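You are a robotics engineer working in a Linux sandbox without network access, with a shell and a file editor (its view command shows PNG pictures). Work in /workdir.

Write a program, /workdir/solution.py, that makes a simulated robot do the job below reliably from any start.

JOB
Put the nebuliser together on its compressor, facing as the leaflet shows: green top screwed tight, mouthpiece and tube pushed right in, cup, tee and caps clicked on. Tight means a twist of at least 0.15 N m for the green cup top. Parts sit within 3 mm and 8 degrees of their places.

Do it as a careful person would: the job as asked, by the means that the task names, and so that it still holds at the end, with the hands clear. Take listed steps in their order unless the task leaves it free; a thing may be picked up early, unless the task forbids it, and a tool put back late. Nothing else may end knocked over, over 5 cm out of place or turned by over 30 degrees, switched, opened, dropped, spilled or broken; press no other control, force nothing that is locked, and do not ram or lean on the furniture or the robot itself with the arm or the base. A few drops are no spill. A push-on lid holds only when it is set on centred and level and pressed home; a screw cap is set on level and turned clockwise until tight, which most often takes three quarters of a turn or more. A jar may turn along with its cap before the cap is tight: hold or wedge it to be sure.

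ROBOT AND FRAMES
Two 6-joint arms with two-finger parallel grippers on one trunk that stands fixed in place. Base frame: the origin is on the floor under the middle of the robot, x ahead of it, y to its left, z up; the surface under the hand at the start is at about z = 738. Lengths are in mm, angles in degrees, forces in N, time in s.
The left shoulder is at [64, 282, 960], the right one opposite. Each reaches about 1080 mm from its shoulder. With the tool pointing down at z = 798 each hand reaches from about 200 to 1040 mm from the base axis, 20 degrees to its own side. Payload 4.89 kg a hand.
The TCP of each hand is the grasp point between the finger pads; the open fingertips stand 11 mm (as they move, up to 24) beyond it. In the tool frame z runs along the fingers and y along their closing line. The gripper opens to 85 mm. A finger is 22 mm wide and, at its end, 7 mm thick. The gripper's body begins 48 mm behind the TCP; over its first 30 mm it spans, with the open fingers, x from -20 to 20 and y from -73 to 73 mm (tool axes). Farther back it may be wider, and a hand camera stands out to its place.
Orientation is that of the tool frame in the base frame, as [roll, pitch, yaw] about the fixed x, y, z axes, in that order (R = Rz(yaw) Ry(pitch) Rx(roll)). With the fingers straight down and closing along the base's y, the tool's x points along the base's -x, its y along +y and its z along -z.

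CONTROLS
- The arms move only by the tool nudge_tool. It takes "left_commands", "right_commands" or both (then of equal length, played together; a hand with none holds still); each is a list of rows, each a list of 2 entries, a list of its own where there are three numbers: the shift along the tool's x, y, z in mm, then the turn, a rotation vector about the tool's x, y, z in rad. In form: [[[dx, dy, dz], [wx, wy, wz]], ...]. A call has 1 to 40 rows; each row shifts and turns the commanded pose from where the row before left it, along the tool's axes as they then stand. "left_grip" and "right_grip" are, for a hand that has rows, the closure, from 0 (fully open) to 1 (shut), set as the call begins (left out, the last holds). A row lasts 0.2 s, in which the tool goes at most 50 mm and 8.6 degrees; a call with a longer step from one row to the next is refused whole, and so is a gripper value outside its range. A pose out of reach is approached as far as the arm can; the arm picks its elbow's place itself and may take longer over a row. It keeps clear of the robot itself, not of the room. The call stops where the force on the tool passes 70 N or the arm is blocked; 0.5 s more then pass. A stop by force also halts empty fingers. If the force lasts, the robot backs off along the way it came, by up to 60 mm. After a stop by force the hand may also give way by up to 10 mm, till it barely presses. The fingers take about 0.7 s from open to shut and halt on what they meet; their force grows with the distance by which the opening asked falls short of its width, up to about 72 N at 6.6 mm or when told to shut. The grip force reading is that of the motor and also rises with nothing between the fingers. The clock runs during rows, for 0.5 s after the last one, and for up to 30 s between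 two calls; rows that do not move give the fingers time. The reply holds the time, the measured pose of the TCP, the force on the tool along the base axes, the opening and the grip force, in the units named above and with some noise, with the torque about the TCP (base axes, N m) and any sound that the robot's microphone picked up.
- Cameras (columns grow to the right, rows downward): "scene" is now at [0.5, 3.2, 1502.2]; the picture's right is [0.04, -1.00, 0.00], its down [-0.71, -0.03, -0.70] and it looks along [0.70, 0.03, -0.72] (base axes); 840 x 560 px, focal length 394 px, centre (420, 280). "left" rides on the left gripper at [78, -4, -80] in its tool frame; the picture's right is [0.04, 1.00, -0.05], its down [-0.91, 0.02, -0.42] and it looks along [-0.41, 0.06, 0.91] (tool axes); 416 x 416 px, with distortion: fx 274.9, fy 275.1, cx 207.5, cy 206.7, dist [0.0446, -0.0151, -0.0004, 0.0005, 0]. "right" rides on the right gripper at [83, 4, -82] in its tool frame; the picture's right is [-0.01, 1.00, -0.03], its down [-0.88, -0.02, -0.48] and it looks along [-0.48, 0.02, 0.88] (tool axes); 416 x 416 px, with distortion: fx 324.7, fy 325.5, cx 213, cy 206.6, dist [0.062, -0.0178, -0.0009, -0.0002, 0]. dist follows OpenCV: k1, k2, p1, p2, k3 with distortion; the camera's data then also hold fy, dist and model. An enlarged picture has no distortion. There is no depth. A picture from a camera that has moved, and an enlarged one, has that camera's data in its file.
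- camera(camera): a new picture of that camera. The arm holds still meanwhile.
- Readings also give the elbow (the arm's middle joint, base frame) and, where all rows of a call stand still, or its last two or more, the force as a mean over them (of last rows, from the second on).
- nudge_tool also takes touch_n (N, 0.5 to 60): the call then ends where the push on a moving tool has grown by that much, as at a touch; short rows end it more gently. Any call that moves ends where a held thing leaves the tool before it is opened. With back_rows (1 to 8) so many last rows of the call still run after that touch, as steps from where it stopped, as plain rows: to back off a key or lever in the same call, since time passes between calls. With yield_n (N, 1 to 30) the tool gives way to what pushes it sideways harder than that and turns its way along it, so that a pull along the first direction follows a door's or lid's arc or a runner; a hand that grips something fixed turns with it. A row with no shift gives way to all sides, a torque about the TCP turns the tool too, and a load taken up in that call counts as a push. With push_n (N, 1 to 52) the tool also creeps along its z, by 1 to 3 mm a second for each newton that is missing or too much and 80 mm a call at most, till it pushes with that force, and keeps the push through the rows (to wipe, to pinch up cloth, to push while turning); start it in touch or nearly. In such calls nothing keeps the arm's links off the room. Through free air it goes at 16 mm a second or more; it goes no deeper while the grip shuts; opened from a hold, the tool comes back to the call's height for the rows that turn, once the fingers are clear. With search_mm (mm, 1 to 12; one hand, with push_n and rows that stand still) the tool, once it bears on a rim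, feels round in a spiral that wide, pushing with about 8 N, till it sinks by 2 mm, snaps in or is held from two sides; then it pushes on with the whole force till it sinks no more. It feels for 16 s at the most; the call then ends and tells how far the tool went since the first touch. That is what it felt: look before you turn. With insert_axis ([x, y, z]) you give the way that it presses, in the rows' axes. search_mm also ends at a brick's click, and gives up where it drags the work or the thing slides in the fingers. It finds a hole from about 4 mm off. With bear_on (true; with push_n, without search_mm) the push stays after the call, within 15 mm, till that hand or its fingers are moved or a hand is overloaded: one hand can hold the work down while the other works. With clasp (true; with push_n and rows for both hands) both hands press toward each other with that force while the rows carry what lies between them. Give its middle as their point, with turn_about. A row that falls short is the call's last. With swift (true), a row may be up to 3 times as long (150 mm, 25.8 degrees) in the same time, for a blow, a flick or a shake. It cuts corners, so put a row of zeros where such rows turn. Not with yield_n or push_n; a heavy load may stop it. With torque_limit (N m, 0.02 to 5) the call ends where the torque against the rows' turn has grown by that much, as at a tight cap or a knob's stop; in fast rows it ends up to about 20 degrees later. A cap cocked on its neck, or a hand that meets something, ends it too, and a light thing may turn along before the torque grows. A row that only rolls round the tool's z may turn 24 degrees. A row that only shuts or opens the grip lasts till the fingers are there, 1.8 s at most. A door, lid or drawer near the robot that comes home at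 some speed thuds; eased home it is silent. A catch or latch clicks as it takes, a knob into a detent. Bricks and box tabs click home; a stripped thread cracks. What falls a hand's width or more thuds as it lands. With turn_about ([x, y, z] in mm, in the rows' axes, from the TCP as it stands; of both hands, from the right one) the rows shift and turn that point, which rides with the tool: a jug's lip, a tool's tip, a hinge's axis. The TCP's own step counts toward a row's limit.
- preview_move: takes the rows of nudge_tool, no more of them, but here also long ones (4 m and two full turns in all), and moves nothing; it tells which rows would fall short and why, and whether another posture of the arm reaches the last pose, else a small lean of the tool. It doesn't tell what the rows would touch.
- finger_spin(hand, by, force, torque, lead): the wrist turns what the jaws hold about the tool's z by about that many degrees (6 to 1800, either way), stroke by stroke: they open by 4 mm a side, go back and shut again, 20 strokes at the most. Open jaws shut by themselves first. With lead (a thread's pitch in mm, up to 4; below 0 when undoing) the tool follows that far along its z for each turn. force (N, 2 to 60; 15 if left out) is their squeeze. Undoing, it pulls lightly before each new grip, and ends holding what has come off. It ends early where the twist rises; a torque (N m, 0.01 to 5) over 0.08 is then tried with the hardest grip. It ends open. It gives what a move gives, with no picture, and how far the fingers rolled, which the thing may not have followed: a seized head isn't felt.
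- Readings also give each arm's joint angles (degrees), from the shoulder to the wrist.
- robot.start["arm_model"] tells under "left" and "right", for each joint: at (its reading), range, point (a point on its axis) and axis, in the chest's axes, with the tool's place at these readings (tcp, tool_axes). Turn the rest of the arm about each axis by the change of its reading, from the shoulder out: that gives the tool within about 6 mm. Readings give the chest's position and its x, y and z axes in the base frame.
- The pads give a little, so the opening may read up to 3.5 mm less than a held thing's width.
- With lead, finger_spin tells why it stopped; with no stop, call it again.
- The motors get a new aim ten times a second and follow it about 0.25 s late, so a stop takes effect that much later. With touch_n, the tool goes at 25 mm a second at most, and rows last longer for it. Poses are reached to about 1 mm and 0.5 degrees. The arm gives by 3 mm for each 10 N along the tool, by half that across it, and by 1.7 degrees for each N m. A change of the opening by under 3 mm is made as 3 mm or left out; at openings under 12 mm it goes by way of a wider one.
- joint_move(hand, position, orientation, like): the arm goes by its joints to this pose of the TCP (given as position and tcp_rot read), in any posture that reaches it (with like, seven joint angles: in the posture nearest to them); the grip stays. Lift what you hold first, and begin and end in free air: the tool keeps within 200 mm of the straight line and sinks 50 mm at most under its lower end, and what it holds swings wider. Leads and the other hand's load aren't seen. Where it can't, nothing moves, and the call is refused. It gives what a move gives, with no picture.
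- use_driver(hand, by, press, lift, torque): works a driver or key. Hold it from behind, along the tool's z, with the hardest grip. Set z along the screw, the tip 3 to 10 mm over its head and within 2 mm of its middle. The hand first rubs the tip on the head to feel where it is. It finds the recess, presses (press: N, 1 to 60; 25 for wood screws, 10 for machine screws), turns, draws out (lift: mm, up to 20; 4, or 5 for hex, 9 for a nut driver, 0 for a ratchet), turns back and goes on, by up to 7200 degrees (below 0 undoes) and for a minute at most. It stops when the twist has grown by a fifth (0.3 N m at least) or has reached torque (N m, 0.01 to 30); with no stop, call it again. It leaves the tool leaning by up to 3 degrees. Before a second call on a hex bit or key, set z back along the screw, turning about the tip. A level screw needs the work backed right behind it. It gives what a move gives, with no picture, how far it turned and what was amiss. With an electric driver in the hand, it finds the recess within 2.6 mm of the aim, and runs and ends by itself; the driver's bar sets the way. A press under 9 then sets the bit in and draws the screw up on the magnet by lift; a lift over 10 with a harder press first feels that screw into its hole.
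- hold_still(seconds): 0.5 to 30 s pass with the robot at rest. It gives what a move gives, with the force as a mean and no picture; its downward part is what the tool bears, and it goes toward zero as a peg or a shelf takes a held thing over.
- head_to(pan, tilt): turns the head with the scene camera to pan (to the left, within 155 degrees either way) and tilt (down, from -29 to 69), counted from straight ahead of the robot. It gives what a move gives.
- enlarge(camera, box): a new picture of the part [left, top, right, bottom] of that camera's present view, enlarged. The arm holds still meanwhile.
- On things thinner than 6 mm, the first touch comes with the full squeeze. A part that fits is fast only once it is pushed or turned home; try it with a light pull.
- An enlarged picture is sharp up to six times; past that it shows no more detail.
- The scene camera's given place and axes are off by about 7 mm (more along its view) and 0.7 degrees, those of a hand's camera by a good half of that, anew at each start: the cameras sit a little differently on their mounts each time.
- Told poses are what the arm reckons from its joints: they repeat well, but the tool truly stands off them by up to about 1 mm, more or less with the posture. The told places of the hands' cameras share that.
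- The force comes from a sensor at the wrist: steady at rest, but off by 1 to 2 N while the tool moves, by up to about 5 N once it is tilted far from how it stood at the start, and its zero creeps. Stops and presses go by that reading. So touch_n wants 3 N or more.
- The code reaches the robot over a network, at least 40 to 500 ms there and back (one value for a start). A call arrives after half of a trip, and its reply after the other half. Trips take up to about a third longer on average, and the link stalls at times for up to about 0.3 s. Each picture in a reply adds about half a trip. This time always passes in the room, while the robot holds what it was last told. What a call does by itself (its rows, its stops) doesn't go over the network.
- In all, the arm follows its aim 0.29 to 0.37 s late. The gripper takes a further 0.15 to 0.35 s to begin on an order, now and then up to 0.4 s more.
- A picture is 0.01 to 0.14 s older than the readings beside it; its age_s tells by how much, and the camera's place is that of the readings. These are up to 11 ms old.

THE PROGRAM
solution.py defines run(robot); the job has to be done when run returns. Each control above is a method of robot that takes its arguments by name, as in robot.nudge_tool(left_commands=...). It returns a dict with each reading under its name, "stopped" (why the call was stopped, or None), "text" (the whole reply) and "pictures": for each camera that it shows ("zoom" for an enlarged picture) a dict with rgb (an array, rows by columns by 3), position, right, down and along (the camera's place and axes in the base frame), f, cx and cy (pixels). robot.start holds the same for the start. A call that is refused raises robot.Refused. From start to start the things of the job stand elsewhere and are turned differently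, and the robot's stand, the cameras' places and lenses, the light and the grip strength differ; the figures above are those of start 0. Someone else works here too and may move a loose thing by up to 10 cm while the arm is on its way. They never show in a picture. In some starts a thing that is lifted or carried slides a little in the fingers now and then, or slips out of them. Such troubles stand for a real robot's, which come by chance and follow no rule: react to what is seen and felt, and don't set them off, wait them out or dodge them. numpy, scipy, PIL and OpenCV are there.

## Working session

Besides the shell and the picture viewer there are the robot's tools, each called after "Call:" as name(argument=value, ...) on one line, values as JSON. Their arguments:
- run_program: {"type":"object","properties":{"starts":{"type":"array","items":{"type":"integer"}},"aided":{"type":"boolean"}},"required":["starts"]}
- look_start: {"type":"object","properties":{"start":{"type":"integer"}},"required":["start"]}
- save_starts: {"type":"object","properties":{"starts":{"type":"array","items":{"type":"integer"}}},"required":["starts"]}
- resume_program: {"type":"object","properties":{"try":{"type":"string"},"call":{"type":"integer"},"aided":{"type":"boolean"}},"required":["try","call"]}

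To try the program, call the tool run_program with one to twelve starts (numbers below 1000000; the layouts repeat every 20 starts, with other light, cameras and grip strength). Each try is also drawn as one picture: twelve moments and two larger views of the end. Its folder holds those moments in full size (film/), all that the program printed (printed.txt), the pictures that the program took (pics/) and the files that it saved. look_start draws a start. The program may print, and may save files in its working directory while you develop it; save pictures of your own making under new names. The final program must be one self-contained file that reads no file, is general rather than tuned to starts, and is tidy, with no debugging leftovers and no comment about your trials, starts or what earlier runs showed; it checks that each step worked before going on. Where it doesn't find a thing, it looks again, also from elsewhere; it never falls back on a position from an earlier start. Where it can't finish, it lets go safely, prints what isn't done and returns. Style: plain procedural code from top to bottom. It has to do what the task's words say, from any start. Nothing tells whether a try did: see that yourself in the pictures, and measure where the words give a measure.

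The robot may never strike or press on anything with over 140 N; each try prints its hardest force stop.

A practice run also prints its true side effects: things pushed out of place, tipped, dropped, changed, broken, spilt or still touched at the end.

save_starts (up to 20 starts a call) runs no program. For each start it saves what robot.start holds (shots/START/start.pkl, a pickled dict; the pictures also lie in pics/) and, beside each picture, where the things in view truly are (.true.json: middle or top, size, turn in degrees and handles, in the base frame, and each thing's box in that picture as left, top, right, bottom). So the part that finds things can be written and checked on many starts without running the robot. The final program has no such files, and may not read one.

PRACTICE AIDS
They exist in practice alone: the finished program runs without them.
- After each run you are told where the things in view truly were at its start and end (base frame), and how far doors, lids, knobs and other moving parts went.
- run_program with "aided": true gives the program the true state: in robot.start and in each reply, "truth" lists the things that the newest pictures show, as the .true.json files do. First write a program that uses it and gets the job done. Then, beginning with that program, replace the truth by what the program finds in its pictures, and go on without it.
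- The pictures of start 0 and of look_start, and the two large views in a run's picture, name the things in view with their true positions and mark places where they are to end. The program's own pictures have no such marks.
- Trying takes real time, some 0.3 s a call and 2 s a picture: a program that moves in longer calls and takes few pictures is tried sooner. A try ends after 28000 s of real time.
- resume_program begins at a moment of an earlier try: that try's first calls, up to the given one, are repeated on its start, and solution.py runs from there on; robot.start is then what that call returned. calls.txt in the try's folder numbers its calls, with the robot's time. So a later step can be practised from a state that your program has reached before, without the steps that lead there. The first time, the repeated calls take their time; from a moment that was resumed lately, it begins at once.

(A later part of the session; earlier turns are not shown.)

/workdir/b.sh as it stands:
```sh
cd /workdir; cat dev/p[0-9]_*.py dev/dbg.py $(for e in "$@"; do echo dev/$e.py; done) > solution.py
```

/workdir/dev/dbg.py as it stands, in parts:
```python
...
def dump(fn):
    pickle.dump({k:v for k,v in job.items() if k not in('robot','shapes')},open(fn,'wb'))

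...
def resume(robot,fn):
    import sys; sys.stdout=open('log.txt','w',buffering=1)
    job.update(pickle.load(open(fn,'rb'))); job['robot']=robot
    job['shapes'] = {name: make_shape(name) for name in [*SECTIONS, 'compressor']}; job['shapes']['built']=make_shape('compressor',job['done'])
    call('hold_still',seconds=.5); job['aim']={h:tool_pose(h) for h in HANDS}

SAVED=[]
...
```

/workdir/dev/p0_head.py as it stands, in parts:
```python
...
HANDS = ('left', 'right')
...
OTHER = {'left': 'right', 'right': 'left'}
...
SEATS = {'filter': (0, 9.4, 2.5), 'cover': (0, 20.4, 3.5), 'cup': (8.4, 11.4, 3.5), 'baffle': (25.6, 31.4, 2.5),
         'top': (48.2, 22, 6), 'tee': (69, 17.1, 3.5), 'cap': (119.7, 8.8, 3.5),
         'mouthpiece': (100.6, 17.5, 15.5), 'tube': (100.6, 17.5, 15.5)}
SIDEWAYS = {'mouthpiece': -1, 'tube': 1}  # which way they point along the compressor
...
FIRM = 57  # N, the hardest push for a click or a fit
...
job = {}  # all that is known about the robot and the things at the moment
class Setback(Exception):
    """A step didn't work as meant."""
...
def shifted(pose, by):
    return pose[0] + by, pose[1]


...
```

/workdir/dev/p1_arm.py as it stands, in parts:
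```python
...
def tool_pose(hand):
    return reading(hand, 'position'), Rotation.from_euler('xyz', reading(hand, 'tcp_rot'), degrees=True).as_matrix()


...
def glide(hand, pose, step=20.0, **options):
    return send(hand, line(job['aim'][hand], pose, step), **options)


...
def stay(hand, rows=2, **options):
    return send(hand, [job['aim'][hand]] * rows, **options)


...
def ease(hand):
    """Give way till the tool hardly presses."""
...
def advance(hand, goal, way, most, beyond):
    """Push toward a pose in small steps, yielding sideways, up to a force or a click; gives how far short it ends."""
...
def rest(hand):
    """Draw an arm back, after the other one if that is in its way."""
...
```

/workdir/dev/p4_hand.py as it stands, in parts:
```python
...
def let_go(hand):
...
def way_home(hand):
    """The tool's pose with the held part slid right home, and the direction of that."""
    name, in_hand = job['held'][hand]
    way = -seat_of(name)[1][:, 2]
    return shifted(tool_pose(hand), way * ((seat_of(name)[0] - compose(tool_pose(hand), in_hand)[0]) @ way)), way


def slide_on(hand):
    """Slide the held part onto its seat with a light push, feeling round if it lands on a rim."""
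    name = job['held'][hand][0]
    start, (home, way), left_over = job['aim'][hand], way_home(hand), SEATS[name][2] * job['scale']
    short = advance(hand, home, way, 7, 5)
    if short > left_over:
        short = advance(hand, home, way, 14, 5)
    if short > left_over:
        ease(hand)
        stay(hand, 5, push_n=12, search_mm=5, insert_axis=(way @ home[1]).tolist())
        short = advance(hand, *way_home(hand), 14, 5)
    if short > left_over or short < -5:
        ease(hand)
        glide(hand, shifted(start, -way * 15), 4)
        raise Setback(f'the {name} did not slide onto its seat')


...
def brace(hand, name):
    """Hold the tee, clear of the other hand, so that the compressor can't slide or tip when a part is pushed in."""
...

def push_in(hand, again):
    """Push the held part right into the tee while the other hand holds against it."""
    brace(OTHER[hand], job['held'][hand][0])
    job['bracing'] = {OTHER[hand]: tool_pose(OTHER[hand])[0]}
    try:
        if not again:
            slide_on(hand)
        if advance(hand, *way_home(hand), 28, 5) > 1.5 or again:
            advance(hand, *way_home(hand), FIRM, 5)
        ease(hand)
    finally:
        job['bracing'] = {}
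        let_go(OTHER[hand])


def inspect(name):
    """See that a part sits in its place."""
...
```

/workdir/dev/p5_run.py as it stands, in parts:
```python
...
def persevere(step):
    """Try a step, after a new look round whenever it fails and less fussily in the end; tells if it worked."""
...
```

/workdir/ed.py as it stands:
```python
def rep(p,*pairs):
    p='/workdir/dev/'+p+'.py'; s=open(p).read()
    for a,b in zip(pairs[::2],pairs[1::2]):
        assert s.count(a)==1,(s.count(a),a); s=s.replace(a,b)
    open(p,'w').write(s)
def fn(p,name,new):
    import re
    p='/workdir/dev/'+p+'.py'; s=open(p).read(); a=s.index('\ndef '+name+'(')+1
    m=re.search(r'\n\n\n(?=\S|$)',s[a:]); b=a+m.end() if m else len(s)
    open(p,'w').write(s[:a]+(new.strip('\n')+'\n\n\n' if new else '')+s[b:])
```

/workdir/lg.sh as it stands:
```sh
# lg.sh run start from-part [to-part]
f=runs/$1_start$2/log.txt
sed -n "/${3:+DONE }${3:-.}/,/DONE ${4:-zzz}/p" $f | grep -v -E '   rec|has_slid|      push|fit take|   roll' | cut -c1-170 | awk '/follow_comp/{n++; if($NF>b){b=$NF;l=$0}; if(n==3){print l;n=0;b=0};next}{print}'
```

Call:
run_program(starts=[200,201,202,203,204,205,206,207,208,209,210,211])

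```text
start 200: the program ran to its end; ended at 1306 s after 900 calls; force stops 0; side effects: none; picture: runs/026_start200/film.png
truly, at the start (base frame, mm): nebuliser compressor middle [735.0, -4.0, 781.0], turned -109.0 degrees; felt filter middle [886.0, 236.0, 747.0], turned -35.0 degrees; blue jet baffle middle [629.0, 154.0, 759.0], turned -164.0 degrees; mouthpiece middle [805.0, -335.0, 754.0], turned 44.0 degrees; ribbed tube middle [781.0, -188.0, 750.0], turned 7.0 degrees; filter cover middle [615.0, -249.0, 749.0], turned 155.0 degrees; nebuliser cup middle [609.0, -12.0, 756.0], turned 95.0 degrees; green cup top middle [605.0, 326.0, 756.0], turned -103.0 degrees; white tee piece middle [892.0, 160.0, 751.0], turned 73.0 degrees; orange valve cap middle [852.0, -136.0, 744.0], turned 153.0 degrees; drying rack middle [851.0, -331.0, 746.0], turned -94.0 degrees
truly, at the end (base frame, mm): nebuliser compressor middle [733.0, -4.0, 781.0], turned -109.0 degrees; felt filter middle [746.0, -69.0, 814.0], turned -54.0 degrees; blue jet baffle middle [737.0, 19.0, 850.0], turned -168.0 degrees; mouthpiece middle [752.0, 61.0, 900.0], turned -110.0 degrees; ribbed tube middle [714.0, -46.0, 899.0], turned -110.0 degrees; filter cover middle [746.0, -69.0, 816.0], turned -108.0 degrees; nebuliser cup middle [737.0, 19.0, 836.0], turned 76.0 degrees; green cup top middle [737.0, 19.0, 868.0], turned 85.0 degrees; white tee piece middle [737.0, 19.0, 898.0], turned 70.0 degrees; orange valve cap middle [737.0, 19.0, 923.0], turned 163.0 degrees
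The nebuliser is put together.

start 201: the program ran to its end; ended at 1222 s after 911 calls; force stops 0; side effects: none; picture: runs/026_start201/film.png
truly, at the start (base frame, mm): nebuliser compressor middle [636.0, -14.0, 795.0], turned -98.0 degrees; felt filter middle [474.0, -253.0, 760.0], turned 64.0 degrees; blue jet baffle middle [434.0, 100.0, 772.0], turned -17.0 degrees; mouthpiece middle [486.0, -133.0, 762.0], turned 138.0 degrees; ribbed tube middle [591.0, -374.0, 763.0], turned -34.0 degrees; filter cover middle [638.0, -148.0, 762.0], turned 89.0 degrees; nebuliser cup middle [752.0, 131.0, 769.0], turned 1.0 degrees; green cup top middle [439.0, 295.0, 769.0], turned -26.0 degrees; white tee piece middle [648.0, 196.0, 779.0], turned -62.0 degrees; orange valve cap middle [561.0, 225.0, 756.0], turned 163.0 degrees; drying rack middle [689.0, -263.0, 758.0], turned 102.0 degrees
truly, at the end (base frame, mm): nebuliser compressor middle [635.0, -18.0, 795.0], turned -101.0 degrees; blue jet baffle middle [636.0, 6.0, 866.0], turned -10.0 degrees; mouthpiece middle [644.0, 52.0, 919.0], turned -101.0 degrees; ribbed tube middle [621.0, -64.0, 919.0], turned -102.0 degrees; filter cover middle [658.0, -83.0, 831.0], turned 79.0 degrees; nebuliser cup middle [635.0, 6.0, 852.0], turned 175.0 degrees; green cup top middle [635.0, 6.0, 885.0], turned 80.0 degrees; white tee piece middle [635.0, 6.0, 917.0], turned -100.0 degrees; orange valve cap middle [635.0, 6.0, 943.0], turned 138.0 degrees
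tube: the tube is not seen on its seat
The nebuliser is put together.

start 202: the program ran to its end; ended at 1670 s after 945 calls; force stops 0; side effects: none; picture: runs/026_start202/film.png
truly, at the start (base frame, mm): nebuliser compressor middle [647.0, -8.0, 791.0], turned 143.0 degrees; felt filter middle [587.0, -193.0, 754.0], turned -42.0 degrees; blue jet baffle middle [506.0, 406.0, 767.0], turned -29.0 degrees; mouthpiece middle [708.0, -248.0, 762.0], turned -95.0 degrees; ribbed tube middle [863.0, -153.0, 757.0], turned 152.0 degrees; filter cover middle [879.0, 35.0, 756.0], turned -10.0 degrees; nebuliser cup middle [527.0, 139.0, 769.0], turned -82.0 degrees; green cup top middle [541.0, 256.0, 763.0], turned 28.0 degrees; white tee piece middle [661.0, 212.0, 758.0], turned -58.0 degrees; orange valve cap middle [859.0, 242.0, 749.0], turned -177.0 degrees; drying rack middle [736.0, -282.0, 751.0], turned -95.0 degrees
truly, at the end (base frame, mm): nebuliser compressor middle [647.0, -8.0, 791.0], turned 143.0 degrees; blue jet baffle middle [670.0, -20.0, 870.0], turned -35.0 degrees; mouthpiece middle [711.0, -50.0, 927.0], turned 143.0 degrees; ribbed tube middle [608.0, 27.0, 928.0], turned 143.0 degrees; filter cover middle [572.0, 1.0, 831.0], turned -36.0 degrees; nebuliser cup middle [670.0, -20.0, 854.0], turned -85.0 degrees; green cup top middle [670.0, -20.0, 890.0], turned -145.0 degrees; white tee piece middle [670.0, -20.0, 925.0], turned 143.0 degrees; orange valve cap middle [670.0, -20.0, 954.0], turned 162.0 degrees
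cover: the cover is not where it was
cover: the cover slid in the fingers
tee: the tee slid in the fingers
The nebuliser is put together.

start 203: the program ran to its end; ended at 1396 s after 931 calls; force stops 0; side effects: none; picture: runs/026_start203/film.png
truly, at the start (base frame, mm): nebuliser compressor middle [709.0, 54.0, 792.0], turned 107.0 degrees; felt filter middle [762.0, 352.0, 755.0], turned 63.0 degrees; blue jet baffle middle [483.0, 100.0, 768.0], turned -85.0 degrees; mouthpiece middle [702.0, -116.0, 760.0], turned -136.0 degrees; ribbed tube middle [878.0, -236.0, 758.0], turned 106.0 degrees; filter cover middle [670.0, 412.0, 757.0], turned -89.0 degrees; nebuliser cup middle [672.0, 274.0, 765.0], turned 179.0 degrees; green cup top middle [448.0, 233.0, 764.0], turned 96.0 degrees; white tee piece middle [794.0, 293.0, 759.0], turned -102.0 degrees; orange valve cap middle [559.0, 122.0, 751.0], turned 7.0 degrees; drying rack middle [685.0, -220.0, 753.0], turned -57.0 degrees
truly, at the end (base frame, mm): nebuliser compressor middle [712.0, 55.0, 792.0], turned 103.0 degrees; felt filter middle [663.0, 109.0, 829.0], turned 30.0 degrees; mouthpiece middle [733.0, -17.0, 925.0], turned 103.0 degrees; ribbed tube middle [706.0, 106.0, 925.0], turned 103.0 degrees; filter cover middle [662.0, 109.0, 831.0], turned -77.0 degrees; nebuliser cup middle [723.0, 31.0, 853.0], turned 136.0 degrees; green cup top middle [723.0, 31.0, 889.0], turned -46.0 degrees; white tee piece middle [723.0, 31.0, 922.0], turned -78.0 degrees; orange valve cap middle [723.0, 31.0, 951.0], turned 7.0 degrees
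The nebuliser is put together.

start 204: the program ran to its end; ended at 1289 s after 963 calls; force stops 0; side effects: none; picture: runs/026_start204/film.png
truly, at the start (base frame, mm): nebuliser compressor middle [722.0, 4.0, 776.0], turned -169.0 degrees; felt filter middle [918.0, -216.0, 742.0], turned -155.0 degrees; blue jet baffle middle [843.0, 114.0, 754.0], turned 61.0 degrees; mouthpiece middle [747.0, -232.0, 750.0], turned -50.0 degrees; ribbed tube middle [884.0, -300.0, 745.0], turned -162.0 degrees; filter cover middle [711.0, 155.0, 744.0], turned 26.0 degrees; nebuliser cup middle [749.0, 398.0, 751.0], turned 53.0 degrees; green cup top middle [605.0, 250.0, 751.0], turned -168.0 degrees; white tee piece middle [884.0, 186.0, 746.0], turned -142.0 degrees; orange valve cap middle [746.0, 255.0, 738.0], turned 125.0 degrees; drying rack middle [787.0, -236.0, 740.0], turned -50.0 degrees
truly, at the end (base frame, mm): nebuliser compressor middle [674.0, -56.0, 776.0], turned -173.0 degrees; blue jet baffle middle [697.0, -48.0, 848.0], turned 39.0 degrees; mouthpiece middle [743.0, -42.0, 900.0], turned -172.0 degrees; ribbed tube middle [627.0, -58.0, 900.0], turned -172.0 degrees; filter cover middle [620.0, -97.0, 813.0], turned 8.0 degrees; nebuliser cup middle [697.0, -48.0, 833.0], turned 131.0 degrees; green cup top middle [697.0, -48.0, 866.0], turned -44.0 degrees; white tee piece middle [697.0, -48.0, 897.0], turned -172.0 degrees; orange valve cap middle [697.0, -48.0, 924.0], turned 59.0 degrees
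filter: the compressor is not measured well
The nebuliser is put together.

start 205: the program ran to its end; ended at 1462 s after 1050 calls; force stops 0; side effects: none; picture: runs/026_start205/film.png
truly, at the start (base frame, mm): nebuliser compressor middle [686.0, -1.0, 791.0], turned -95.0 degrees; felt filter middle [753.0, 374.0, 757.0], turned 3.0 degrees; blue jet baffle middle [736.0, 329.0, 769.0], turned -168.0 degrees; mouthpiece middle [741.0, -277.0, 764.0], turned -178.0 degrees; ribbed tube middle [883.0, -206.0, 760.0], turned 47.0 degrees; filter cover middle [542.0, 103.0, 759.0], turned -111.0 degrees; nebuliser cup middle [653.0, 327.0, 766.0], turned -117.0 degrees; green cup top middle [557.0, -57.0, 765.0], turned -169.0 degrees; white tee piece middle [686.0, 179.0, 761.0], turned -28.0 degrees; orange valve cap middle [527.0, -180.0, 753.0], turned 64.0 degrees; drying rack middle [742.0, -264.0, 755.0], turned -95.0 degrees
truly, at the end (base frame, mm): nebuliser compressor middle [683.0, 1.0, 791.0], turned -99.0 degrees; felt filter middle [707.0, -62.0, 825.0], turned 31.0 degrees; blue jet baffle middle [682.0, 25.0, 862.0], turned 172.0 degrees; mouthpiece middle [691.0, 70.0, 914.0], turned -100.0 degrees; ribbed tube middle [671.0, -45.0, 914.0], turned -100.0 degrees; filter cover middle [707.0, -63.0, 827.0], turned -99.0 degrees; nebuliser cup middle [683.0, 25.0, 848.0], turned -35.0 degrees; green cup top middle [683.0, 25.0, 881.0], turned 29.0 degrees; white tee piece middle [683.0, 25.0, 912.0], turned -100.0 degrees; orange valve cap middle [683.0, 25.0, 938.0], turned 71.0 degrees
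filter: the filter slipped out of the fingers
filter: the filter is not where it was
mouthpiece: the mouthpiece is not right home
The nebuliser is put together.

start 206: the program ran to its end; ended at 1495 s after 983 calls; force stops 0; side effects: none; picture: runs/026_start206/film.png
truly, at the start (base frame, mm): nebuliser compressor middle [771.0, -146.0, 791.0], turned 84.0 degrees; felt filter middle [957.0, 197.0, 758.0], turned 169.0 degrees; blue jet baffle middle [661.0, -3.0, 769.0], turned 2.0 degrees; mouthpiece middle [746.0, -324.0, 765.0], turned -119.0 degrees; ribbed tube middle [808.0, -444.0, 763.0], turned -4.0 degrees; filter cover middle [568.0, -439.0, 760.0], turned -55.0 degrees; nebuliser cup middle [751.0, 38.0, 767.0], turned 180.0 degrees; green cup top middle [675.0, 248.0, 766.0], turned -43.0 degrees; white tee piece middle [864.0, 7.0, 762.0], turned 4.0 degrees; orange valve cap middle [637.0, -299.0, 754.0], turned 157.0 degrees; drying rack middle [757.0, -362.0, 756.0], turned -119.0 degrees
truly, at the end (base frame, mm): nebuliser compressor middle [775.0, -145.0, 791.0], turned 84.0 degrees; felt filter middle [747.0, -83.0, 825.0], turned 149.0 degrees; blue jet baffle middle [777.0, -168.0, 861.0], turned -3.0 degrees; mouthpiece middle [772.0, -213.0, 912.0], turned 84.0 degrees; ribbed tube middle [783.0, -99.0, 912.0], turned 84.0 degrees; filter cover middle [747.0, -84.0, 827.0], turned -94.0 degrees; nebuliser cup middle [777.0, -168.0, 847.0], turned 128.0 degrees; green cup top middle [777.0, -168.0, 879.0], turned -143.0 degrees; white tee piece middle [777.0, -168.0, 910.0], turned 85.0 degrees; orange valve cap middle [777.0, -168.0, 936.0], turned 168.0 degrees
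tube: the tube slipped out of the fingers
The nebuliser is put together.

start 207: the program ran to its end; ended at 1553 s after 1012 calls; force stops 0; side effects: none; picture: runs/026_start207/film.png
truly, at the start (base frame, mm): nebuliser compressor middle [636.0, -124.0, 794.0], turned -75.0 degrees; felt filter middle [645.0, 229.0, 757.0], turned 58.0 degrees; blue jet baffle middle [762.0, 302.0, 770.0], turned 85.0 degrees; mouthpiece middle [694.0, -348.0, 759.0], turned -70.0 degrees; ribbed tube middle [852.0, -434.0, 765.0], turned -180.0 degrees; filter cover middle [604.0, -418.0, 759.0], turned -79.0 degrees; nebuliser cup middle [652.0, 287.0, 766.0], turned -25.0 degrees; green cup top middle [644.0, 43.0, 766.0], turned 76.0 degrees; white tee piece middle [755.0, 69.0, 761.0], turned -31.0 degrees; orange valve cap middle [644.0, -260.0, 753.0], turned -73.0 degrees; drying rack middle [804.0, -399.0, 755.0], turned -38.0 degrees; nebuliser leaflet middle [946.0, -21.0, 870.0], turned -83.0 degrees
truly, at the end (base frame, mm): nebuliser compressor middle [637.0, -126.0, 794.0], turned -74.0 degrees; felt filter middle [689.0, -178.0, 831.0], turned -1.0 degrees; blue jet baffle middle [625.0, -102.0, 871.0], turned 12.0 degrees; mouthpiece middle [612.0, -54.0, 927.0], turned -75.0 degrees; ribbed tube middle [645.0, -177.0, 928.0], turned -75.0 degrees; filter cover middle [689.0, -178.0, 833.0], turned -75.0 degrees; nebuliser cup middle [625.0, -103.0, 855.0], turned 64.0 degrees; green cup top middle [625.0, -103.0, 891.0], turned -173.0 degrees; white tee piece middle [625.0, -103.0, 925.0], turned 106.0 degrees; orange valve cap middle [625.0, -103.0, 953.0], turned -146.0 degrees
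cup: the cup is not where it was
mouthpiece: the mouthpiece slipped out of the fingers
The nebuliser is put together.

start 208: the program ran to its end; ended at 1412 s after 893 calls; force stops 0; side effects: none; picture: runs/026_start208/film.png
truly, at the start (base frame, mm): nebuliser compressor middle [613.0, 59.0, 776.0], turned -106.0 degrees; felt filter middle [722.0, -305.0, 742.0], turned 88.0 degrees; blue jet baffle middle [416.0, 234.0, 754.0], turned 174.0 degrees; mouthpiece middle [518.0, -302.0, 744.0], turned 38.0 degrees; ribbed tube middle [790.0, -225.0, 745.0], turned 84.0 degrees; filter cover middle [455.0, -192.0, 744.0], turned -128.0 degrees; nebuliser cup middle [447.0, 173.0, 751.0], turned 8.0 degrees; green cup top middle [762.0, 103.0, 750.0], turned -3.0 degrees; white tee piece middle [551.0, 244.0, 746.0], turned 81.0 degrees; orange valve cap middle [781.0, 345.0, 738.0], turned 76.0 degrees; drying rack middle [678.0, -197.0, 740.0], turned -92.0 degrees
truly, at the end (base frame, mm): nebuliser compressor middle [610.0, 61.0, 776.0], turned -106.0 degrees; mouthpiece middle [625.0, 128.0, 897.0], turned -106.0 degrees; ribbed tube middle [593.0, 17.0, 897.0], turned -106.0 degrees; filter cover middle [626.0, -5.0, 812.0], turned -107.0 degrees; nebuliser cup middle [612.0, 84.0, 832.0], turned -20.0 degrees; green cup top middle [612.0, 84.0, 864.0], turned -85.0 degrees; white tee piece middle [612.0, 84.0, 895.0], turned 74.0 degrees; orange valve cap middle [612.0, 84.0, 921.0], turned 46.0 degrees
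The nebuliser is put together.

start 209: the program ran to its end; ended at 1342 s after 861 calls; force stops 0; side effects: none; picture: runs/026_start209/film.png
truly, at the start (base frame, mm): nebuliser compressor middle [690.0, 18.0, 785.0], turned -23.0 degrees; felt filter middle [903.0, -115.0, 751.0], turned 179.0 degrees; blue jet baffle middle [800.0, 219.0, 763.0], turned 82.0 degrees; mouthpiece middle [628.0, -194.0, 754.0], turned 54.0 degrees; ribbed tube middle [773.0, -306.0, 758.0], turned -8.0 degrees; filter cover middle [553.0, 113.0, 753.0], turned -172.0 degrees; nebuliser cup middle [585.0, 278.0, 760.0], turned -175.0 degrees; green cup top middle [813.0, -151.0, 760.0], turned 110.0 degrees; white tee piece middle [687.0, 158.0, 755.0], turned 171.0 degrees; orange valve cap middle [656.0, 271.0, 748.0], turned -73.0 degrees; drying rack middle [700.0, -256.0, 750.0], turned -46.0 degrees
truly, at the end (base frame, mm): nebuliser compressor middle [688.0, 11.0, 785.0], turned -32.0 degrees; blue jet baffle middle [666.0, 20.0, 854.0], turned 51.0 degrees; mouthpiece middle [628.0, 44.0, 905.0], turned -32.0 degrees; ribbed tube middle [725.0, -17.0, 905.0], turned -32.0 degrees; filter cover middle [755.0, 8.0, 820.0], turned 150.0 degrees; nebuliser cup middle [666.0, 20.0, 840.0], turned 141.0 degrees; green cup top middle [666.0, 20.0, 873.0], turned 17.0 degrees; white tee piece middle [666.0, 20.0, 903.0], turned -32.0 degrees; orange valve cap middle [666.0, 20.0, 929.0], turned -90.0 degrees
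The nebuliser is put together.

start 210: the program ran to its end; ended at 1972 s after 1213 calls; force stops 0; side effects: none; picture: runs/026_start210/film.png
truly, at the start (base frame, mm): nebuliser compressor middle [680.0, -77.0, 785.0], turned -4.0 degrees; felt filter middle [522.0, -287.0, 748.0], turned -129.0 degrees; blue jet baffle middle [532.0, 102.0, 761.0], turned 121.0 degrees; mouthpiece middle [665.0, -308.0, 752.0], turned -84.0 degrees; ribbed tube middle [902.0, -173.0, 751.0], turned -107.0 degrees; filter cover middle [809.0, -152.0, 750.0], turned 145.0 degrees; nebuliser cup middle [587.0, 126.0, 758.0], turned -179.0 degrees; green cup top middle [653.0, 392.0, 757.0], turned 130.0 degrees; white tee piece middle [828.0, 108.0, 752.0], turned 159.0 degrees; orange valve cap middle [700.0, 240.0, 744.0], turned -147.0 degrees; drying rack middle [715.0, -389.0, 746.0], turned -59.0 degrees
truly, at the end (base frame, mm): nebuliser compressor middle [679.0, -81.0, 785.0], turned -6.0 degrees; blue jet baffle middle [653.0, -84.0, 863.0], turned 115.0 degrees; mouthpiece middle [603.0, -77.0, 919.0], turned -6.0 degrees; ribbed tube middle [729.0, -92.0, 919.0], turned -7.0 degrees; filter cover middle [747.0, -52.0, 825.0], turned 178.0 degrees; nebuliser cup middle [653.0, -83.0, 847.0], turned -61.0 degrees; green cup top middle [653.0, -83.0, 883.0], turned -176.0 degrees; white tee piece middle [653.0, -83.0, 917.0], turned -7.0 degrees; orange valve cap middle [653.0, -83.0, 945.0], turned -167.0 degrees
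cover: the cover slid in the fingers
top: the top is not where it was
tee: the tee slipped out of the fingers
tee: the tee slid in the fingers
tee: the tee slipped out of the fingers
The nebuliser is put together.

start 211: the program ran to its end; ended at 1460 s after 899 calls; force stops 0; side effects: none; picture: runs/026_start211/film.png
truly, at the start (base frame, mm): nebuliser compressor middle [600.0, 13.0, 790.0], turned -7.0 degrees; felt filter middle [610.0, 186.0, 756.0], turned -69.0 degrees; blue jet baffle middle [720.0, 185.0, 768.0], turned -146.0 degrees; mouthpiece middle [630.0, -147.0, 759.0], turned -109.0 degrees; ribbed tube middle [878.0, -253.0, 759.0], turned -111.0 degrees; filter cover middle [722.0, -115.0, 758.0], turned -93.0 degrees; nebuliser cup middle [564.0, 378.0, 765.0], turned -165.0 degrees; green cup top middle [802.0, 183.0, 765.0], turned -4.0 degrees; white tee piece middle [499.0, -174.0, 760.0], turned -124.0 degrees; orange valve cap middle [738.0, 232.0, 753.0], turned -156.0 degrees; drying rack middle [742.0, -244.0, 754.0], turned -109.0 degrees; nebuliser leaflet middle [1004.0, 100.0, 880.0], turned -90.0 degrees
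truly, at the end (base frame, mm): nebuliser compressor middle [600.0, 13.0, 790.0], turned -8.0 degrees; felt filter middle [662.0, 39.0, 824.0], turned -76.0 degrees; blue jet baffle middle [576.0, 12.0, 860.0], turned -168.0 degrees; mouthpiece middle [531.0, 18.0, 911.0], turned -8.0 degrees; ribbed tube middle [645.0, 3.0, 912.0], turned -8.0 degrees; filter cover middle [662.0, 39.0, 826.0], turned -6.0 degrees; nebuliser cup middle [576.0, 12.0, 846.0], turned 114.0 degrees; green cup top middle [576.0, 12.0, 879.0], turned 104.0 degrees; white tee piece middle [576.0, 12.0, 909.0], turned 173.0 degrees; orange valve cap middle [576.0, 12.0, 935.0], turned -177.0 degrees
cover: the cover slipped out of the fingers
tee: the tee slipped out of the fingers
The nebuliser is put together.
```

```bash
cd /workdir; grep -E "^cal" runs/026_start204/log.txt | cut -c1-90; for s in 200 201 202 203 204 205 206 207 208 209 210 211; do echo -n "$s: "; grep -E "roll|DONE t[ou]" runs/026_start$s/log.txt | awk '/DONE/{printf "| ";next} $2==30{printf "%s ",$4} $2==1{printf "[%s] ",$4} $2==-60{printf "BACK "}' | sed 's/0\./\./g' | rev | cut -c1-120 | rev; echo; done; sh lg.sh 026 201 mouthpiece tube | tail -32; grep "follow_comp" runs/026_start209/log.txt | awk '{n++; if($NF>b){b=$NF;l=$0}; if(n==3){print l;n=0;b=0}}' | cut -c36-
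```

```text
cal 0.05 0.9s 0.9857 [697.38 -51.45 801.2 ] [ 0.71  1.41  3.09  0.51  0.06 -0.25] [-2.76 -
cal 0.70 0.9s 0.9837 [697.46 -51.08 801.  ] [-0.7   1.34  4.06  0.47  0.3   0.04] [-1.99 -
200: 
201: 
202: 
203: 
204: 
205: 
206: 
207: 
208: 
209: 
210: 
211: 
DONE mouthpiece 692 941.2 
  plan 693 tube seat right lean 0>1 tip [ 0.1 -7.5 52.9] room 8.0
  grip tube 0.6 79.5
   fit follow_compressor compressor d [ 0.3 -0.5  0. ] [-0.   0.  -0.1] 0.73 
  grip tee 0.1 80.6
  brace left [ 0.86 -0.   -0.51] [-0.8  3.  -0.5]
  adv 740 7 short 15.9 F 10.0 aside 0.6
  adv 744 14 short 14.6 F 16.6 aside 0.6
  adv 750 28 short 13.7 F 28.4 aside 1.6
  adv 760 57 short 11.3 F 58.8 aside 4.4
   fit follow_compressor compressor d [-0.7 -3.9  0. ] [ 0.   0.  -0.8] 0.68 
   fit inspect tube d [ 0.6 -1.9 -1.2] [-5.3 -0.7  2.7] 0.21 [1.9 1.  0.9] ax [-1.8 -1. ] yaw -5.5
   fit inspect tube d [ 2.5 -1.5 -2. ] [-3.  -1.3  1.9] 0.19 [ 1.3  1.6 19.1] ax [-1.3 -1.5] yaw -3.0
   fit inspect tube d [ 2.7 -0.1 -7.2] [-0.5 -4.9 -0.4] 0.23 [ 1.6  7.  20.1] ax [ 1.3 -4.9] yaw 0.1
tube: the tube is not seen on its seat
  plan 804 tube seat right lean 1>1 tip [ 0.1 -7.5 52.9] room 8.0
  grip tube 0.0 65.9
   fit follow_compressor compressor d [ 0.5 -0.5  0. ] [-0.  -0.  -0.2] 0.70 
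  grip tee -0.2 80.4
  brace left [ 0.5   0.29 -0.81] [-0.2 -0.6  0.5]
  adv 852 7 short 7.8 F 7.4 aside 0.8
  adv 868 28 short -3.4 F 29.1 aside 3.6
   fit follow_compressor compressor d [-1.3 -1.2 -0. ] [-0.   0.1  0.6] 0.68 
   fit inspect tube d [ 0.  -0.5 -0.3] [-0.5 -0.1  0.4] 0.71 [0.5 0.3 0.1] ax [-0.3 -0.1] yaw -0.4
   fit inspect tube d [-0.7 -0.5 -0.2] [-0.5 -0.1  0.4] 0.71 [0.5 0.3 0.1] ax [-0.3 -0.1] yaw -0.5
   fit inspect tube d [-0.7 -0.9  0.2] [-0.3 -0.5  0.4] 0.71 [0.6 0.5 0.1] ax [-0.3 -0.2] yaw -0.2
DONE tube 893 1187.6 
 d [-0.2 -0.  -0. ] [-0.  -0.  -0.1] 0.73 
 d [ 0.1  0.1 -0. ] [-0.  0.  0.] 0.75 
 d [-0.1 -0.3  0. ] [-0.   0.   0.2] 0.71 
 d [ 0.   0.2 -0. ] [-0. -0.  0.] 0.72 
 d [-0.3  0.3  0. ] [-0.  -0.  -0.2] 0.73 
 d [ 0.5 -0.2  0. ] [-0.  -0.   0.1] 0.72 
 d [-0.3  0.1  0. ] [-0. -0. -0.] 0.68 
 d [ 0.1  0.1 -0. ] [-0. -0. -0.] 0.73 
 d [ 0.3  0.4 -0. ] [-0.  -0.  -0.1] 0.75 
 d [-1.7 -3.7 -0. ] [-0.  -0.  -8.3] 0.75 
 d [-0.1  0.2 -0. ] [-0.  0. -0.] 0.72 
 d [-0.1 -0.1  0. ] [-0.   0.   0.1] 0.71 
 d [ 0.  -0.1  0. ] [-0.   0.  -0.2] 0.70 
 d [ 0.2 -0.1 -0. ] [-0.  -0.   0.2] 0.72 
 d [-0.1  0.2 -0. ] [ 0. -0. -0.] 0.74 
 d [-0.6  1.1 -0. ] [-0.  -0.   0.4] 0.69 
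 d [-0.5 -0.2 -0. ] [-0. -0. -0.] 0.70 
 d [ 2.4 -1.8 -0. ] [-0.   0.  -0.1] 0.74 
 d [-0.   0.2  0. ] [-0. -0. -0.] 0.70 bash: rev: command not found
bash: rev: command not found
bash: rev: command not found
bash: rev: command not found
bash: rev: command not found
bash: rev: command not found
bash: rev: command not found
bash: rev: command not found
bash: rev: command not found
bash: rev: command not found
bash: rev: command not found
bash: rev: command not found
bash: rev: command not found
bash: rev: command not found
bash: rev: command not found
bash: rev: command not found
bash: rev: command not found
bash: rev: command not found
bash: rev: command not found
bash: rev: command not found
bash: rev: command not found
bash: rev: command not found
bash: rev: command not found
bash: rev: command not found
```

View /workdir/runs/026_start204/film.png

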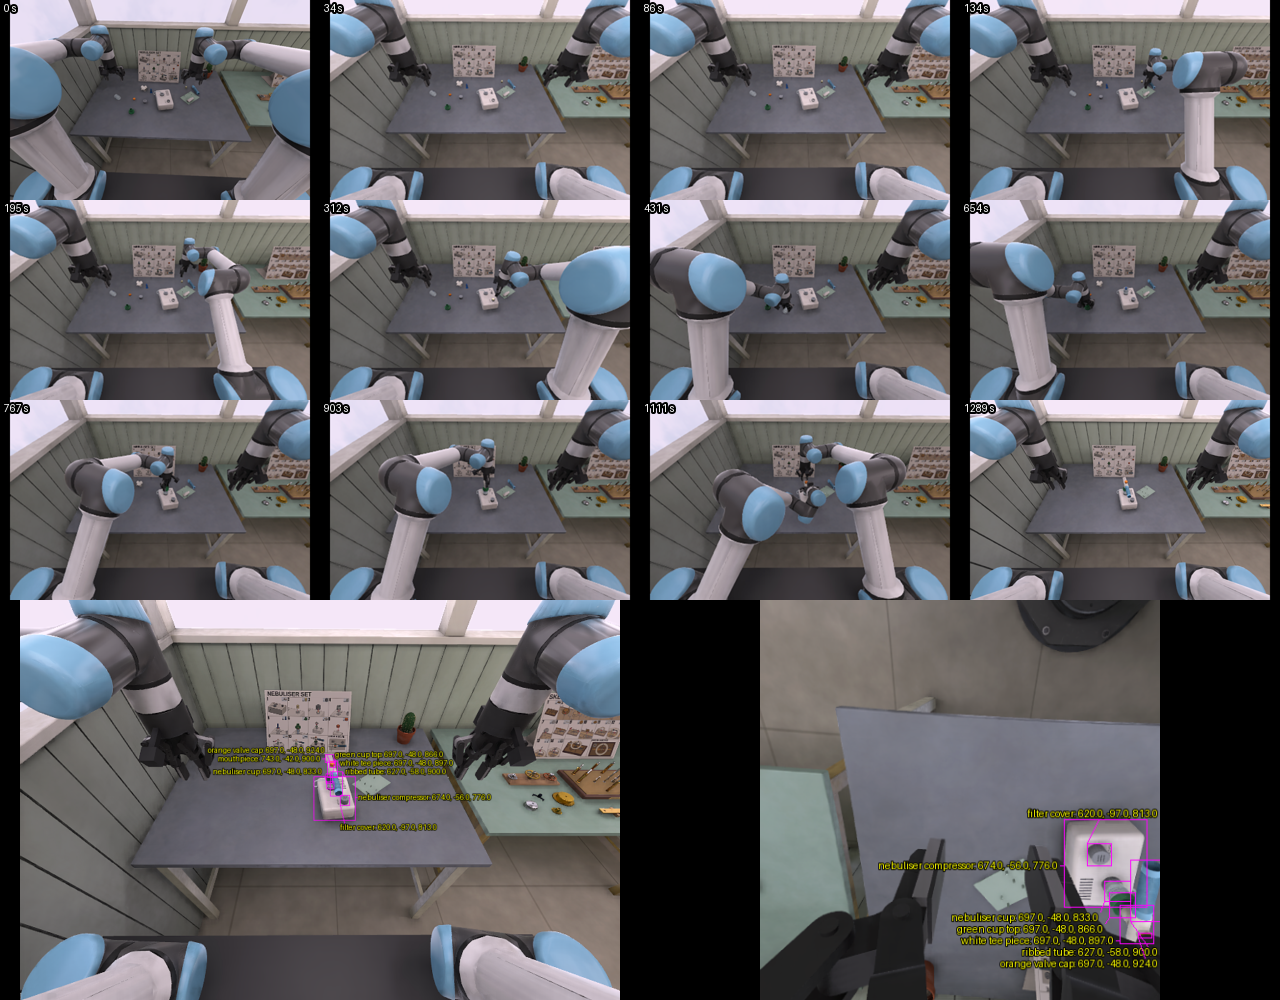

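```bash
cd /workdir && python - <<'E'
import glob,re
for d in sorted(glob.glob('runs/02[0236]_start*')):
    L=open(d+'/log.txt').read().split('\n'); sc=[l.split()[3] for l in L if l.startswith('cal')][-1]
    o=[];on=False
    for l in L:
        if l.startswith('  brace'): on=True; o.append('|')
        elif on and l.startswith('  adv'):
            w=l.split(); o.append('%s@%.0f'%(w[4],float(w[6])))
        elif on and 'follow' in l: on=False
    print(d[-3:],sc[:4],*o)
print()
for d in sorted(glob.glob('runs/026_start*')):
    o=[]
    for l in open(d+'/log.txt'):
        w=l.split()
        if l.startswith('DONE top'): o.append('|')
        if w and w[0]=='roll': o.append(('%s' if w[1]=='30' else '[%s]' if w[1]=='1' else 'B%s')%w[3].replace('0.','.'))
    k=o.index('|'); print(d[-3:],*o[max(k-8,0):])
E
grep -n -i "thud" runs/026*/log.txt | cut -c1-120
```

```text
101 0.98 | 14.1@7 -1.1@29 | 12.6@10 -0.9@30
102 1.07 | -1.2@10 -3.5@30 | 15.6@8 -3.3@30
103 1.06 | 0.1@9 -2.4@30 | 11.6@7 -2.7@28
104 0.97 | -0.5@10 -2.3@31 | 14.7@13 -0.4@28
105 0.97 | 11.8@8 -1.4@31 | 5.8@7 -3.4@29
106 0.96 | -0.1@7 -2.3@29 | 0.0@8 -1.9@30
107 1.06 | 14.8@8 -2.5@32 | 11.9@7 -1.9@30
110 1.06
111 0.96 | 19.0@9 18.4@18 7.8@16 6.4@29 -3.8@57 9.4@4
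118 1.04 | 11.5@7 -1.7@28 | -0.2@10 -2.6@32 -0.1@6 | -0.3@12 -1.6@29 0.0@3 | 7.6@7 -1.2@31
112 1.05 | 11.0@8 -3.2@28 | 15.6@8 -2.8@33
113 0.98 | 9.4@7 -1.2@28 | 14.5@11 7.6@28 -5.7@32
114 1.04 | 14.1@9 -1.8@30 | 10.3@8 -1.9@30
115 0.95 | -1.3@9 -3.1@32 | 13.9@9 -2.6@32
116 0.96 | 6.1@7 -3.1@32 | 12.6@8 -1.7@29
117 1.00 | 14.5@8 -0.8@30 | 11.3@8 -2.2@31
119 1.01
120 0.94 | 13.1@7 -1.5@29 | 0.4@12 -2.0@28
122 1.07 | 14.4@7 -1.6@32 | 16.1@7 -1.2@29
130 1.06 | 0.6@10 -0.7@28 | 0.1@8 -1.7@29
131 0.95 | 14.4@10 -1.1@28 | 0.0@11 -2.0@30
138 1.04 | 0.5@8 -2.4@28 | 14.6@11 -1.8@31
108 0.96 | 12.2@9 -2.4@31 | 2.0@7 -2.7@32
109 0.95
121 0.98 | 14.2@7 -0.9@31 | -0.0@9 -2.2@31
139 0.99 | 0.9@8 -1.2@29 | 7.1@8 -2.8@30
200 0.95 | 12.4@8 -2.3@29 | -0.8@10 -3.3@30
201 0.98 | 14.0@9 -1.3@31 | 15.9@10 14.6@17 13.7@28 11.3@59 | 7.8@7 -3.4@29
202 1.08 | 15.4@10 -1.6@31 | -1.2@10 -2.1@30
203 1.05 | 0.4@11 -1.1@32 | 15.1@9 -3.9@30
204 0.98 | -0.8@9 -2.3@29 | -0.8@9 -2.4@28
205 0.98 | 10.0@7 1.1@30 | -2.6@30 -3.1@57 | 13.7@10 -0.8@30
206 0.95 | 13.8@8 -2.1@29 | 15.0@8 13.3@15 8.0@31 -1.7@58
207 1.06 | 17.0@9 15.9@14 -0.8@31 | 15.8@9 -0.5@30
208 0.97 | 13.1@10 -2.2@30 | 13.3@7 -3.5@28
209 0.95 | 10.7@7 -2.0@30 | -0.1@8 -0.9@31
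210 1.06 | 15.2@9 -1.9@31 | -0.3@10 -2.1@32
211 0.96 | 14.0@8 -1.6@31 | -0.3@8 -2.6@31

200 [.17] [.17] [.16] [.17] [.16] [.16] [.15] [.46] | [.18] [.49]
201 .01 B.00 .02 .01 .01 .04 .01 [.47] | [.13] [.13] [.51]
202 .02 .02 B.00 .01 .15 -.13 [.27] [.79] | [.28] [.71]
203 .00 .01 .02 B.00 .03 -.13 [.14] [.56] | [.14] [.13] [.13] [.58]
204 [.17] [.17] [.12] [.14] [.19] [.33] [.40] [.39] | [.39] [.51]
205 .01 B.00 .02 -.11 [.10] [.32] [.44] [.49] | [.15] [.52]
206 .03 B.01 .03 .02 .03 .05 .10 [.51] | [.19] [.53]
207 .02 B-.01 .02 .02 .14 -.20 [.15] [.75] | [.45]
208 -.01 .00 .00 .02 -.12 [.11] [.18] [.46] | [.11] [.23] [.65]
209 .03 .02 .09 .00 [.15] [.35] [.39] [.50] | [.21] [.41] [.49]
210 .03 .04 .03 B.01 .03 .08 .07 [.55] | [.17] [.25] [.57]
211 B-.03 .00 -.02 -.02 .00 -.03 [.41] [.74] | [.35] [.78]
runs/026_start205/log.txt:60:   ! 126 heard: thud | stopped in row 10 (left hand): the held thing left the tool; the com
```

```bash
cd /workdir && sed -n '/DONE mouthpiece/,/plan 804/p' runs/026_start201/log.txt | grep -v follow | cut -c1-130 | sed 's/  */ /g' | awk '/push/{n++; if(n%2==0)next}{print}' | head -48; echo; sed -n '/DONE mouthpiece/,/DONE tube/p' runs/026_start206/log.txt | tail -52 | grep -v follow| cut -c1-130 | sed 's/  */ /g' | awk '/push/{n++; if(n%2==0)next}{print}' | head -24
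```

```text
DONE mouthpiece 692 941.2 
 plan 693 tube seat right lean 0>1 tip [ 0.1 -7.5 52.9] room 8.0
 fit take tube d [ 0.5 -0.3 -0. ] [-0. 0. -0.] 0.79 
 grip tube 0.6 79.5
 fit take tube d [-0. -2. -0.5] [ 0. 0.6 -0.6] 0.78 
 fit has_slid tube d [-0.3 0.1 1. ] [ 0. -0.2 0.1] 0.76 
 fit has_slid tube d [0.2 0.2 0.2] [ 0. -0.1 0.2] 0.78 
 fit has_slid tube d [-0.4 0.1 1.5] [-0. -0.5 0.1] 0.79 
 fit has_slid tube d [-0.2 0.1 0.8] [ 0. -0.1 0.1] 0.74 
 fit has_slid tube d [0.3 0.3 0.2] [0. 0. 0.2] 0.78 
 fit has_slid tube d [-0.3 0.2 1.6] [-0. -0.5 0.2] 0.79 
 grip tee 0.1 80.6
 brace left [ 0.86 -0. -0.51] [-0.8 3. -0.5]
 push [ 0.4 -0.1 -20.4] [ 0. -0. -1.] brace [0. 0. 0.] [-2. -0. -3.]
 push [ -0.2 0.1 -17.2] [ 0. -0. 0.] brace [0. 0. 0.] [-2. -0. -3.]
 push [ -0.2 -0.1 -16.7] [-0. 0. 6.] brace [ 0.1 -0.1 -0.2] [-1. -0. -4.]
 adv 740 7 short 15.9 F 10.0 aside 0.6
 push [ -0.6 -0. -15.9] [-0. 0. 13.] brace [ 0.4 -0.2 -1. ] [ -2. -1. -10.]
 adv 744 14 short 14.6 F 16.6 aside 0.6
 push [ -0.8 0.2 -14.4] [-0. 0. 21.] brace [ 0.3 -0.1 -2.5] [ -2. -1. -18.]
 push [ -1.5 0.6 -13.9] [-1. 1. 28.] brace [ 0.3 0.4 -3. ] [ -1. -0. -30.]
 adv 750 28 short 13.7 F 28.4 aside 1.6
 push [ -1.9 0.7 -13.2] [-0. 3. 41.] brace [ 0.3 0.5 -3.1] [ -3. -0. -38.]
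 push [ -2.8 0.9 -12.2] [ 0. 3. 54.] brace [ 0.2 0.7 -4. ] [ -6. -0. -53.]
 adv 760 57 short 11.3 F 58.8 aside 4.4
 push [ -2.9 1. -16. ] [ 3. -1. 40.] brace [0.7 0.8 0.4] [ -3. 2. -48.]
 push [ -1.9 0.5 -20.3] [ 2. -1. 21.] brace [-0.2 0.3 4.5] [ -1. 3. -24.]
 push [ -1.3 0.1 -20.5] [ 1. -0. 6.] brace [-0.3 -0.1 4.6] [ 1. 3. -9.]
 push [ -1.2 -0.2 -20.5] [ 0. -0. -0.] brace [-0.4 -0.4 4.4] [3. 3. 5.]
 fit inspect tube d [ 0.6 -1.9 -1.2] [-5.3 -0.7 2.7] 0.21 [1.9 1. 0.9] ax [-1.8 -1. ] yaw -5.5
 fit inspect tube d [ 2.5 -1.5 -2. ] [-3. -1.3 1.9] 0.19 [ 1.3 1.6 19.1] ax [-1.3 -1.5] yaw -3.0
 fit inspect tube d [ 2.7 -0.1 -7.2] [-0.5 -4.9 -0.4] 0.23 [ 1.6 7. 20.1] ax [ 1.3 -4.9] yaw 0.1
tube: the tube is not seen on its seat
 rec tube scene 1 [ 512. -214. 751.] -> [ 508. -198.5 769.5] (82, 12) 0.64 col 0.73 1.2s
 rec tube scene 1 [ 494. -144. 751.] -> [ 503.8 -184.6 769.5] (82, 12) 0.55 col 0.64 1.1s
 rec tube right 2 [ 508. -198. 751.] -> [ 506.9 -196.7 763.4] (89, 17) 0.66 col 0.75 1.5s
 plan 804 tube seat right lean 1>1 tip [ 0.1 -7.5 52.9] room 8.0

 fit has_slid tube d [-0.6 0.2 0.2] [-0. -0.3 -0.2] 0.76 
 fit has_slid tube d [-0.4 0.2 0. ] [-0. -0.1 -0.2] 0.77 
 fit has_slid tube d [-0.8 0.2 0.3] [-0. -0.4 -0.2] 0.78 
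 grip tee 0.2 59.5
 brace left [ 0.25 -0.84 -0.48] [ 0.7 -2.9 2.6]
 push [ 0.8 0. -20.1] [-0. -0. 0.] brace [0. 0. 0.] [-1. 3. -3.]
 push [ 0.1 0.1 -17.3] [ 0. -0. -0.] brace [0. 0. 0.1] [-1. 3. -3.]
 push [ 0.2 -0. -15.3] [2. 0. 2.] brace [0. 0. 0.] [-1. 3. -3.]
 adv 892 7 short 15.0 F 7.5 aside 0.5
 push [ 0.1 -0.1 -15. ] [-0. 1. 11.] brace [-0. -0.1 -0.3] [-2. 3. -5.]
 push [ 0.8 -0.2 -13.6] [-2. 2. 15.] brace [-0.2 -0.1 -1.2] [-4. 2. -8.]
 adv 896 14 short 13.3 F 15.3 aside 2.4
 push [ 0.8 -0. -11. ] [-2. 1. 18.] brace [-0.2 0.3 -1.9] [ -5. 3. -16.]
 push [ 0.6 -0.2 -10.2] [-1. 2. 23.] brace [ 0.3 0.4 -1.8] [ -6. 4. -22.]
 push [ 0.1 -0.4 -9. ] [-0. 3. 28.] brace [ 0.6 0.4 -1.8] [ -8. 4. -27.]
 adv 910 28 short 8.0 F 30.7 aside 2.1
 push [ 0.4 -0.3 -6.9] [-1. 1. 33.] brace [ 0.5 0.4 -1.9] [ -6. 6. -32.]
 push [ 0.4 -0.2 -2.3] [ 0. 2. 34.] brace [ 0.9 0.5 -1.5] [ -7. 6. -37.]
 push [ 0.5 -0.4 0.8] [-1. 1. 40.] brace [ 0.9 0.5 -1.6] [ -6. 7. -43.]
 push [ 0.1 -0.1 1.4] [-2. 2. 53.] brace [ 0.9 0.4 -1.8] [ -7. 7. -48.]
 push [-0. 0.5 1.3] [-2. 1. 58.] brace [ 0.7 0.1 -1.4] [ -5. 7. -52.]
 adv 928 57 short -1.7 F 58.2 aside 2.3
 push [ 1.8 0. -1.5] [-1. 1. 26.] brace [-1.5 0.8 1.7] [ -8. 9. -42.]
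 push [ 1.5 -0.2 -2.6] [ 2. 1. 10.] brace [-1.4 1.1 2.7] [-12. 14. -30.]
```

```bash
cd /workdir && python - <<'E'
from ed import *
fn('p4_hand','slide_on','''
def push(hand, most):
    """Push the held part toward its place, up to a force; gives how far short it ends."""
    return advance(hand, *way_home(hand), most, 5)


def feel_round(hand):
    """Feel for the opening with a part that has landed on its rim."""
    ease(hand)
    stay(hand, 5, push_n=12, search_mm=5, insert_axis=(way_home(hand)[1] @ job['aim'][hand][1]).tolist())


def withdraw(hand, start):
    """Give up on a part that won't go on, and draw it clear without letting go."""
    ease(hand)
    glide(hand, shifted(start, -15 * way_home(hand)[1]), 4)
    raise Setback(f"the {job['held'][hand][0]} did not slide onto its seat")


def slide_on(hand):
    """Slide the held part down onto its seat with a light push."""
    start, left_over = job['aim'][hand], SEATS[job['held'][hand][0]][2] * job['scale']
    short = push(hand, 7)
    if short > left_over:
        short = push(hand, 14)
    if short > left_over:
        feel_round(hand)
        short = push(hand, 14)
    if short > left_over or short < -5:
        withdraw(hand, start)
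''')
fn('p4_hand','push_in','''
def push_in(hand, again):
    """Push the held part right into the tee while the other hand holds against it."""
    name, start = job['held'][hand][0], job['aim'][hand]
    brace(OTHER[hand], name)
    job['bracing'] = {OTHER[hand]: tool_pose(OTHER[hand])[0]}
    try:
        if push(hand, 22) > SEATS[name][2] * job['scale']:
            feel_round(hand)
        if (push(hand, 28) > 0 or again) and push(hand, FIRM) > 8:
            withdraw(hand, start)
        ease(hand)
    finally:
        job['bracing'] = {}
        let_go(OTHER[hand])
''')
rep('p0_head',"'mouthpiece': (100.6, 17.5, 15.5), 'tube': (100.6, 17.5, 15.5)}","'mouthpiece': (100.6, 17.5, 12), 'tube': (100.6, 17.5, 12)}")
E
grep -n "plan 693\|DONE mouth" runs/026_start201/log.txt; sed -n '692,693p' runs/026_start201/calls.txt
cat > dev/e21.py <<'E'
_hb=hold_before
def hold_before(hand,before,away):
    _hb(hand,before,away)
    if away[2]<5 and not job.get('once'):
        job['once']=1; n,(P,R)=job['held'][hand]; job['held'][hand]=n,(P+[0,1.0,-3.0],R)
def run(robot):
    resume(robot,'/workdir/runs/026_start201/job_mouthpiece.pkl')
    try:
        persevere('tube'); persevere('last')
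        for h in HANDS: rest(h)
    finally: job['saved']=SAVED; dump('job.pkl')
E
cat dev/e20.py | head -5; sh b.sh e21
```

```text
272:DONE mouthpiece 692 941.2 
273:  plan 693 tube seat right lean 0>1 tip [ 0.1 -7.5 52.9] room 8.0
692 941.2 s enlarge
693 947.3 s nudge_tool
def run(robot):

    resume(robot,'/workdir/runs/020_start105/job_cap.pkl')
    def tr():
        call('camera',camera='scene'); print(truths())
```

Call:
resume_program(try="026_start201", call=692)

```text
start 201: the program ran to its end; ended at 1106 s after 124 calls; force stops 0; side effects: none; picture: runs/027_start201/film.png
truly, at the start (base frame, mm): nebuliser compressor middle [636.0, -14.0, 795.0], turned -98.0 degrees; felt filter middle [474.0, -253.0, 760.0], turned 64.0 degrees; blue jet baffle middle [434.0, 100.0, 772.0], turned -17.0 degrees; mouthpiece middle [486.0, -133.0, 762.0], turned 138.0 degrees; ribbed tube middle [591.0, -374.0, 763.0], turned -34.0 degrees; filter cover middle [638.0, -148.0, 762.0], turned 89.0 degrees; nebuliser cup middle [752.0, 131.0, 769.0], turned 1.0 degrees; green cup top middle [439.0, 295.0, 769.0], turned -26.0 degrees; white tee piece middle [648.0, 196.0, 779.0], turned -62.0 degrees; orange valve cap middle [561.0, 225.0, 756.0], turned 163.0 degrees; drying rack middle [689.0, -263.0, 758.0], turned 102.0 degrees
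truly, at the end (base frame, mm): nebuliser compressor middle [635.0, -14.0, 795.0], turned -101.0 degrees; blue jet baffle middle [636.0, 10.0, 866.0], turned -10.0 degrees; mouthpiece middle [645.0, 56.0, 919.0], turned -101.0 degrees; ribbed tube middle [622.0, -60.0, 920.0], turned -101.0 degrees; filter cover middle [658.0, -79.0, 831.0], turned 79.0 degrees; nebuliser cup middle [636.0, 10.0, 852.0], turned 175.0 degrees; green cup top middle [636.0, 10.0, 885.0], turned 79.0 degrees; white tee piece middle [636.0, 10.0, 917.0], turned -101.0 degrees; orange valve cap middle [636.0, 10.0, 943.0], turned 138.0 degrees
```

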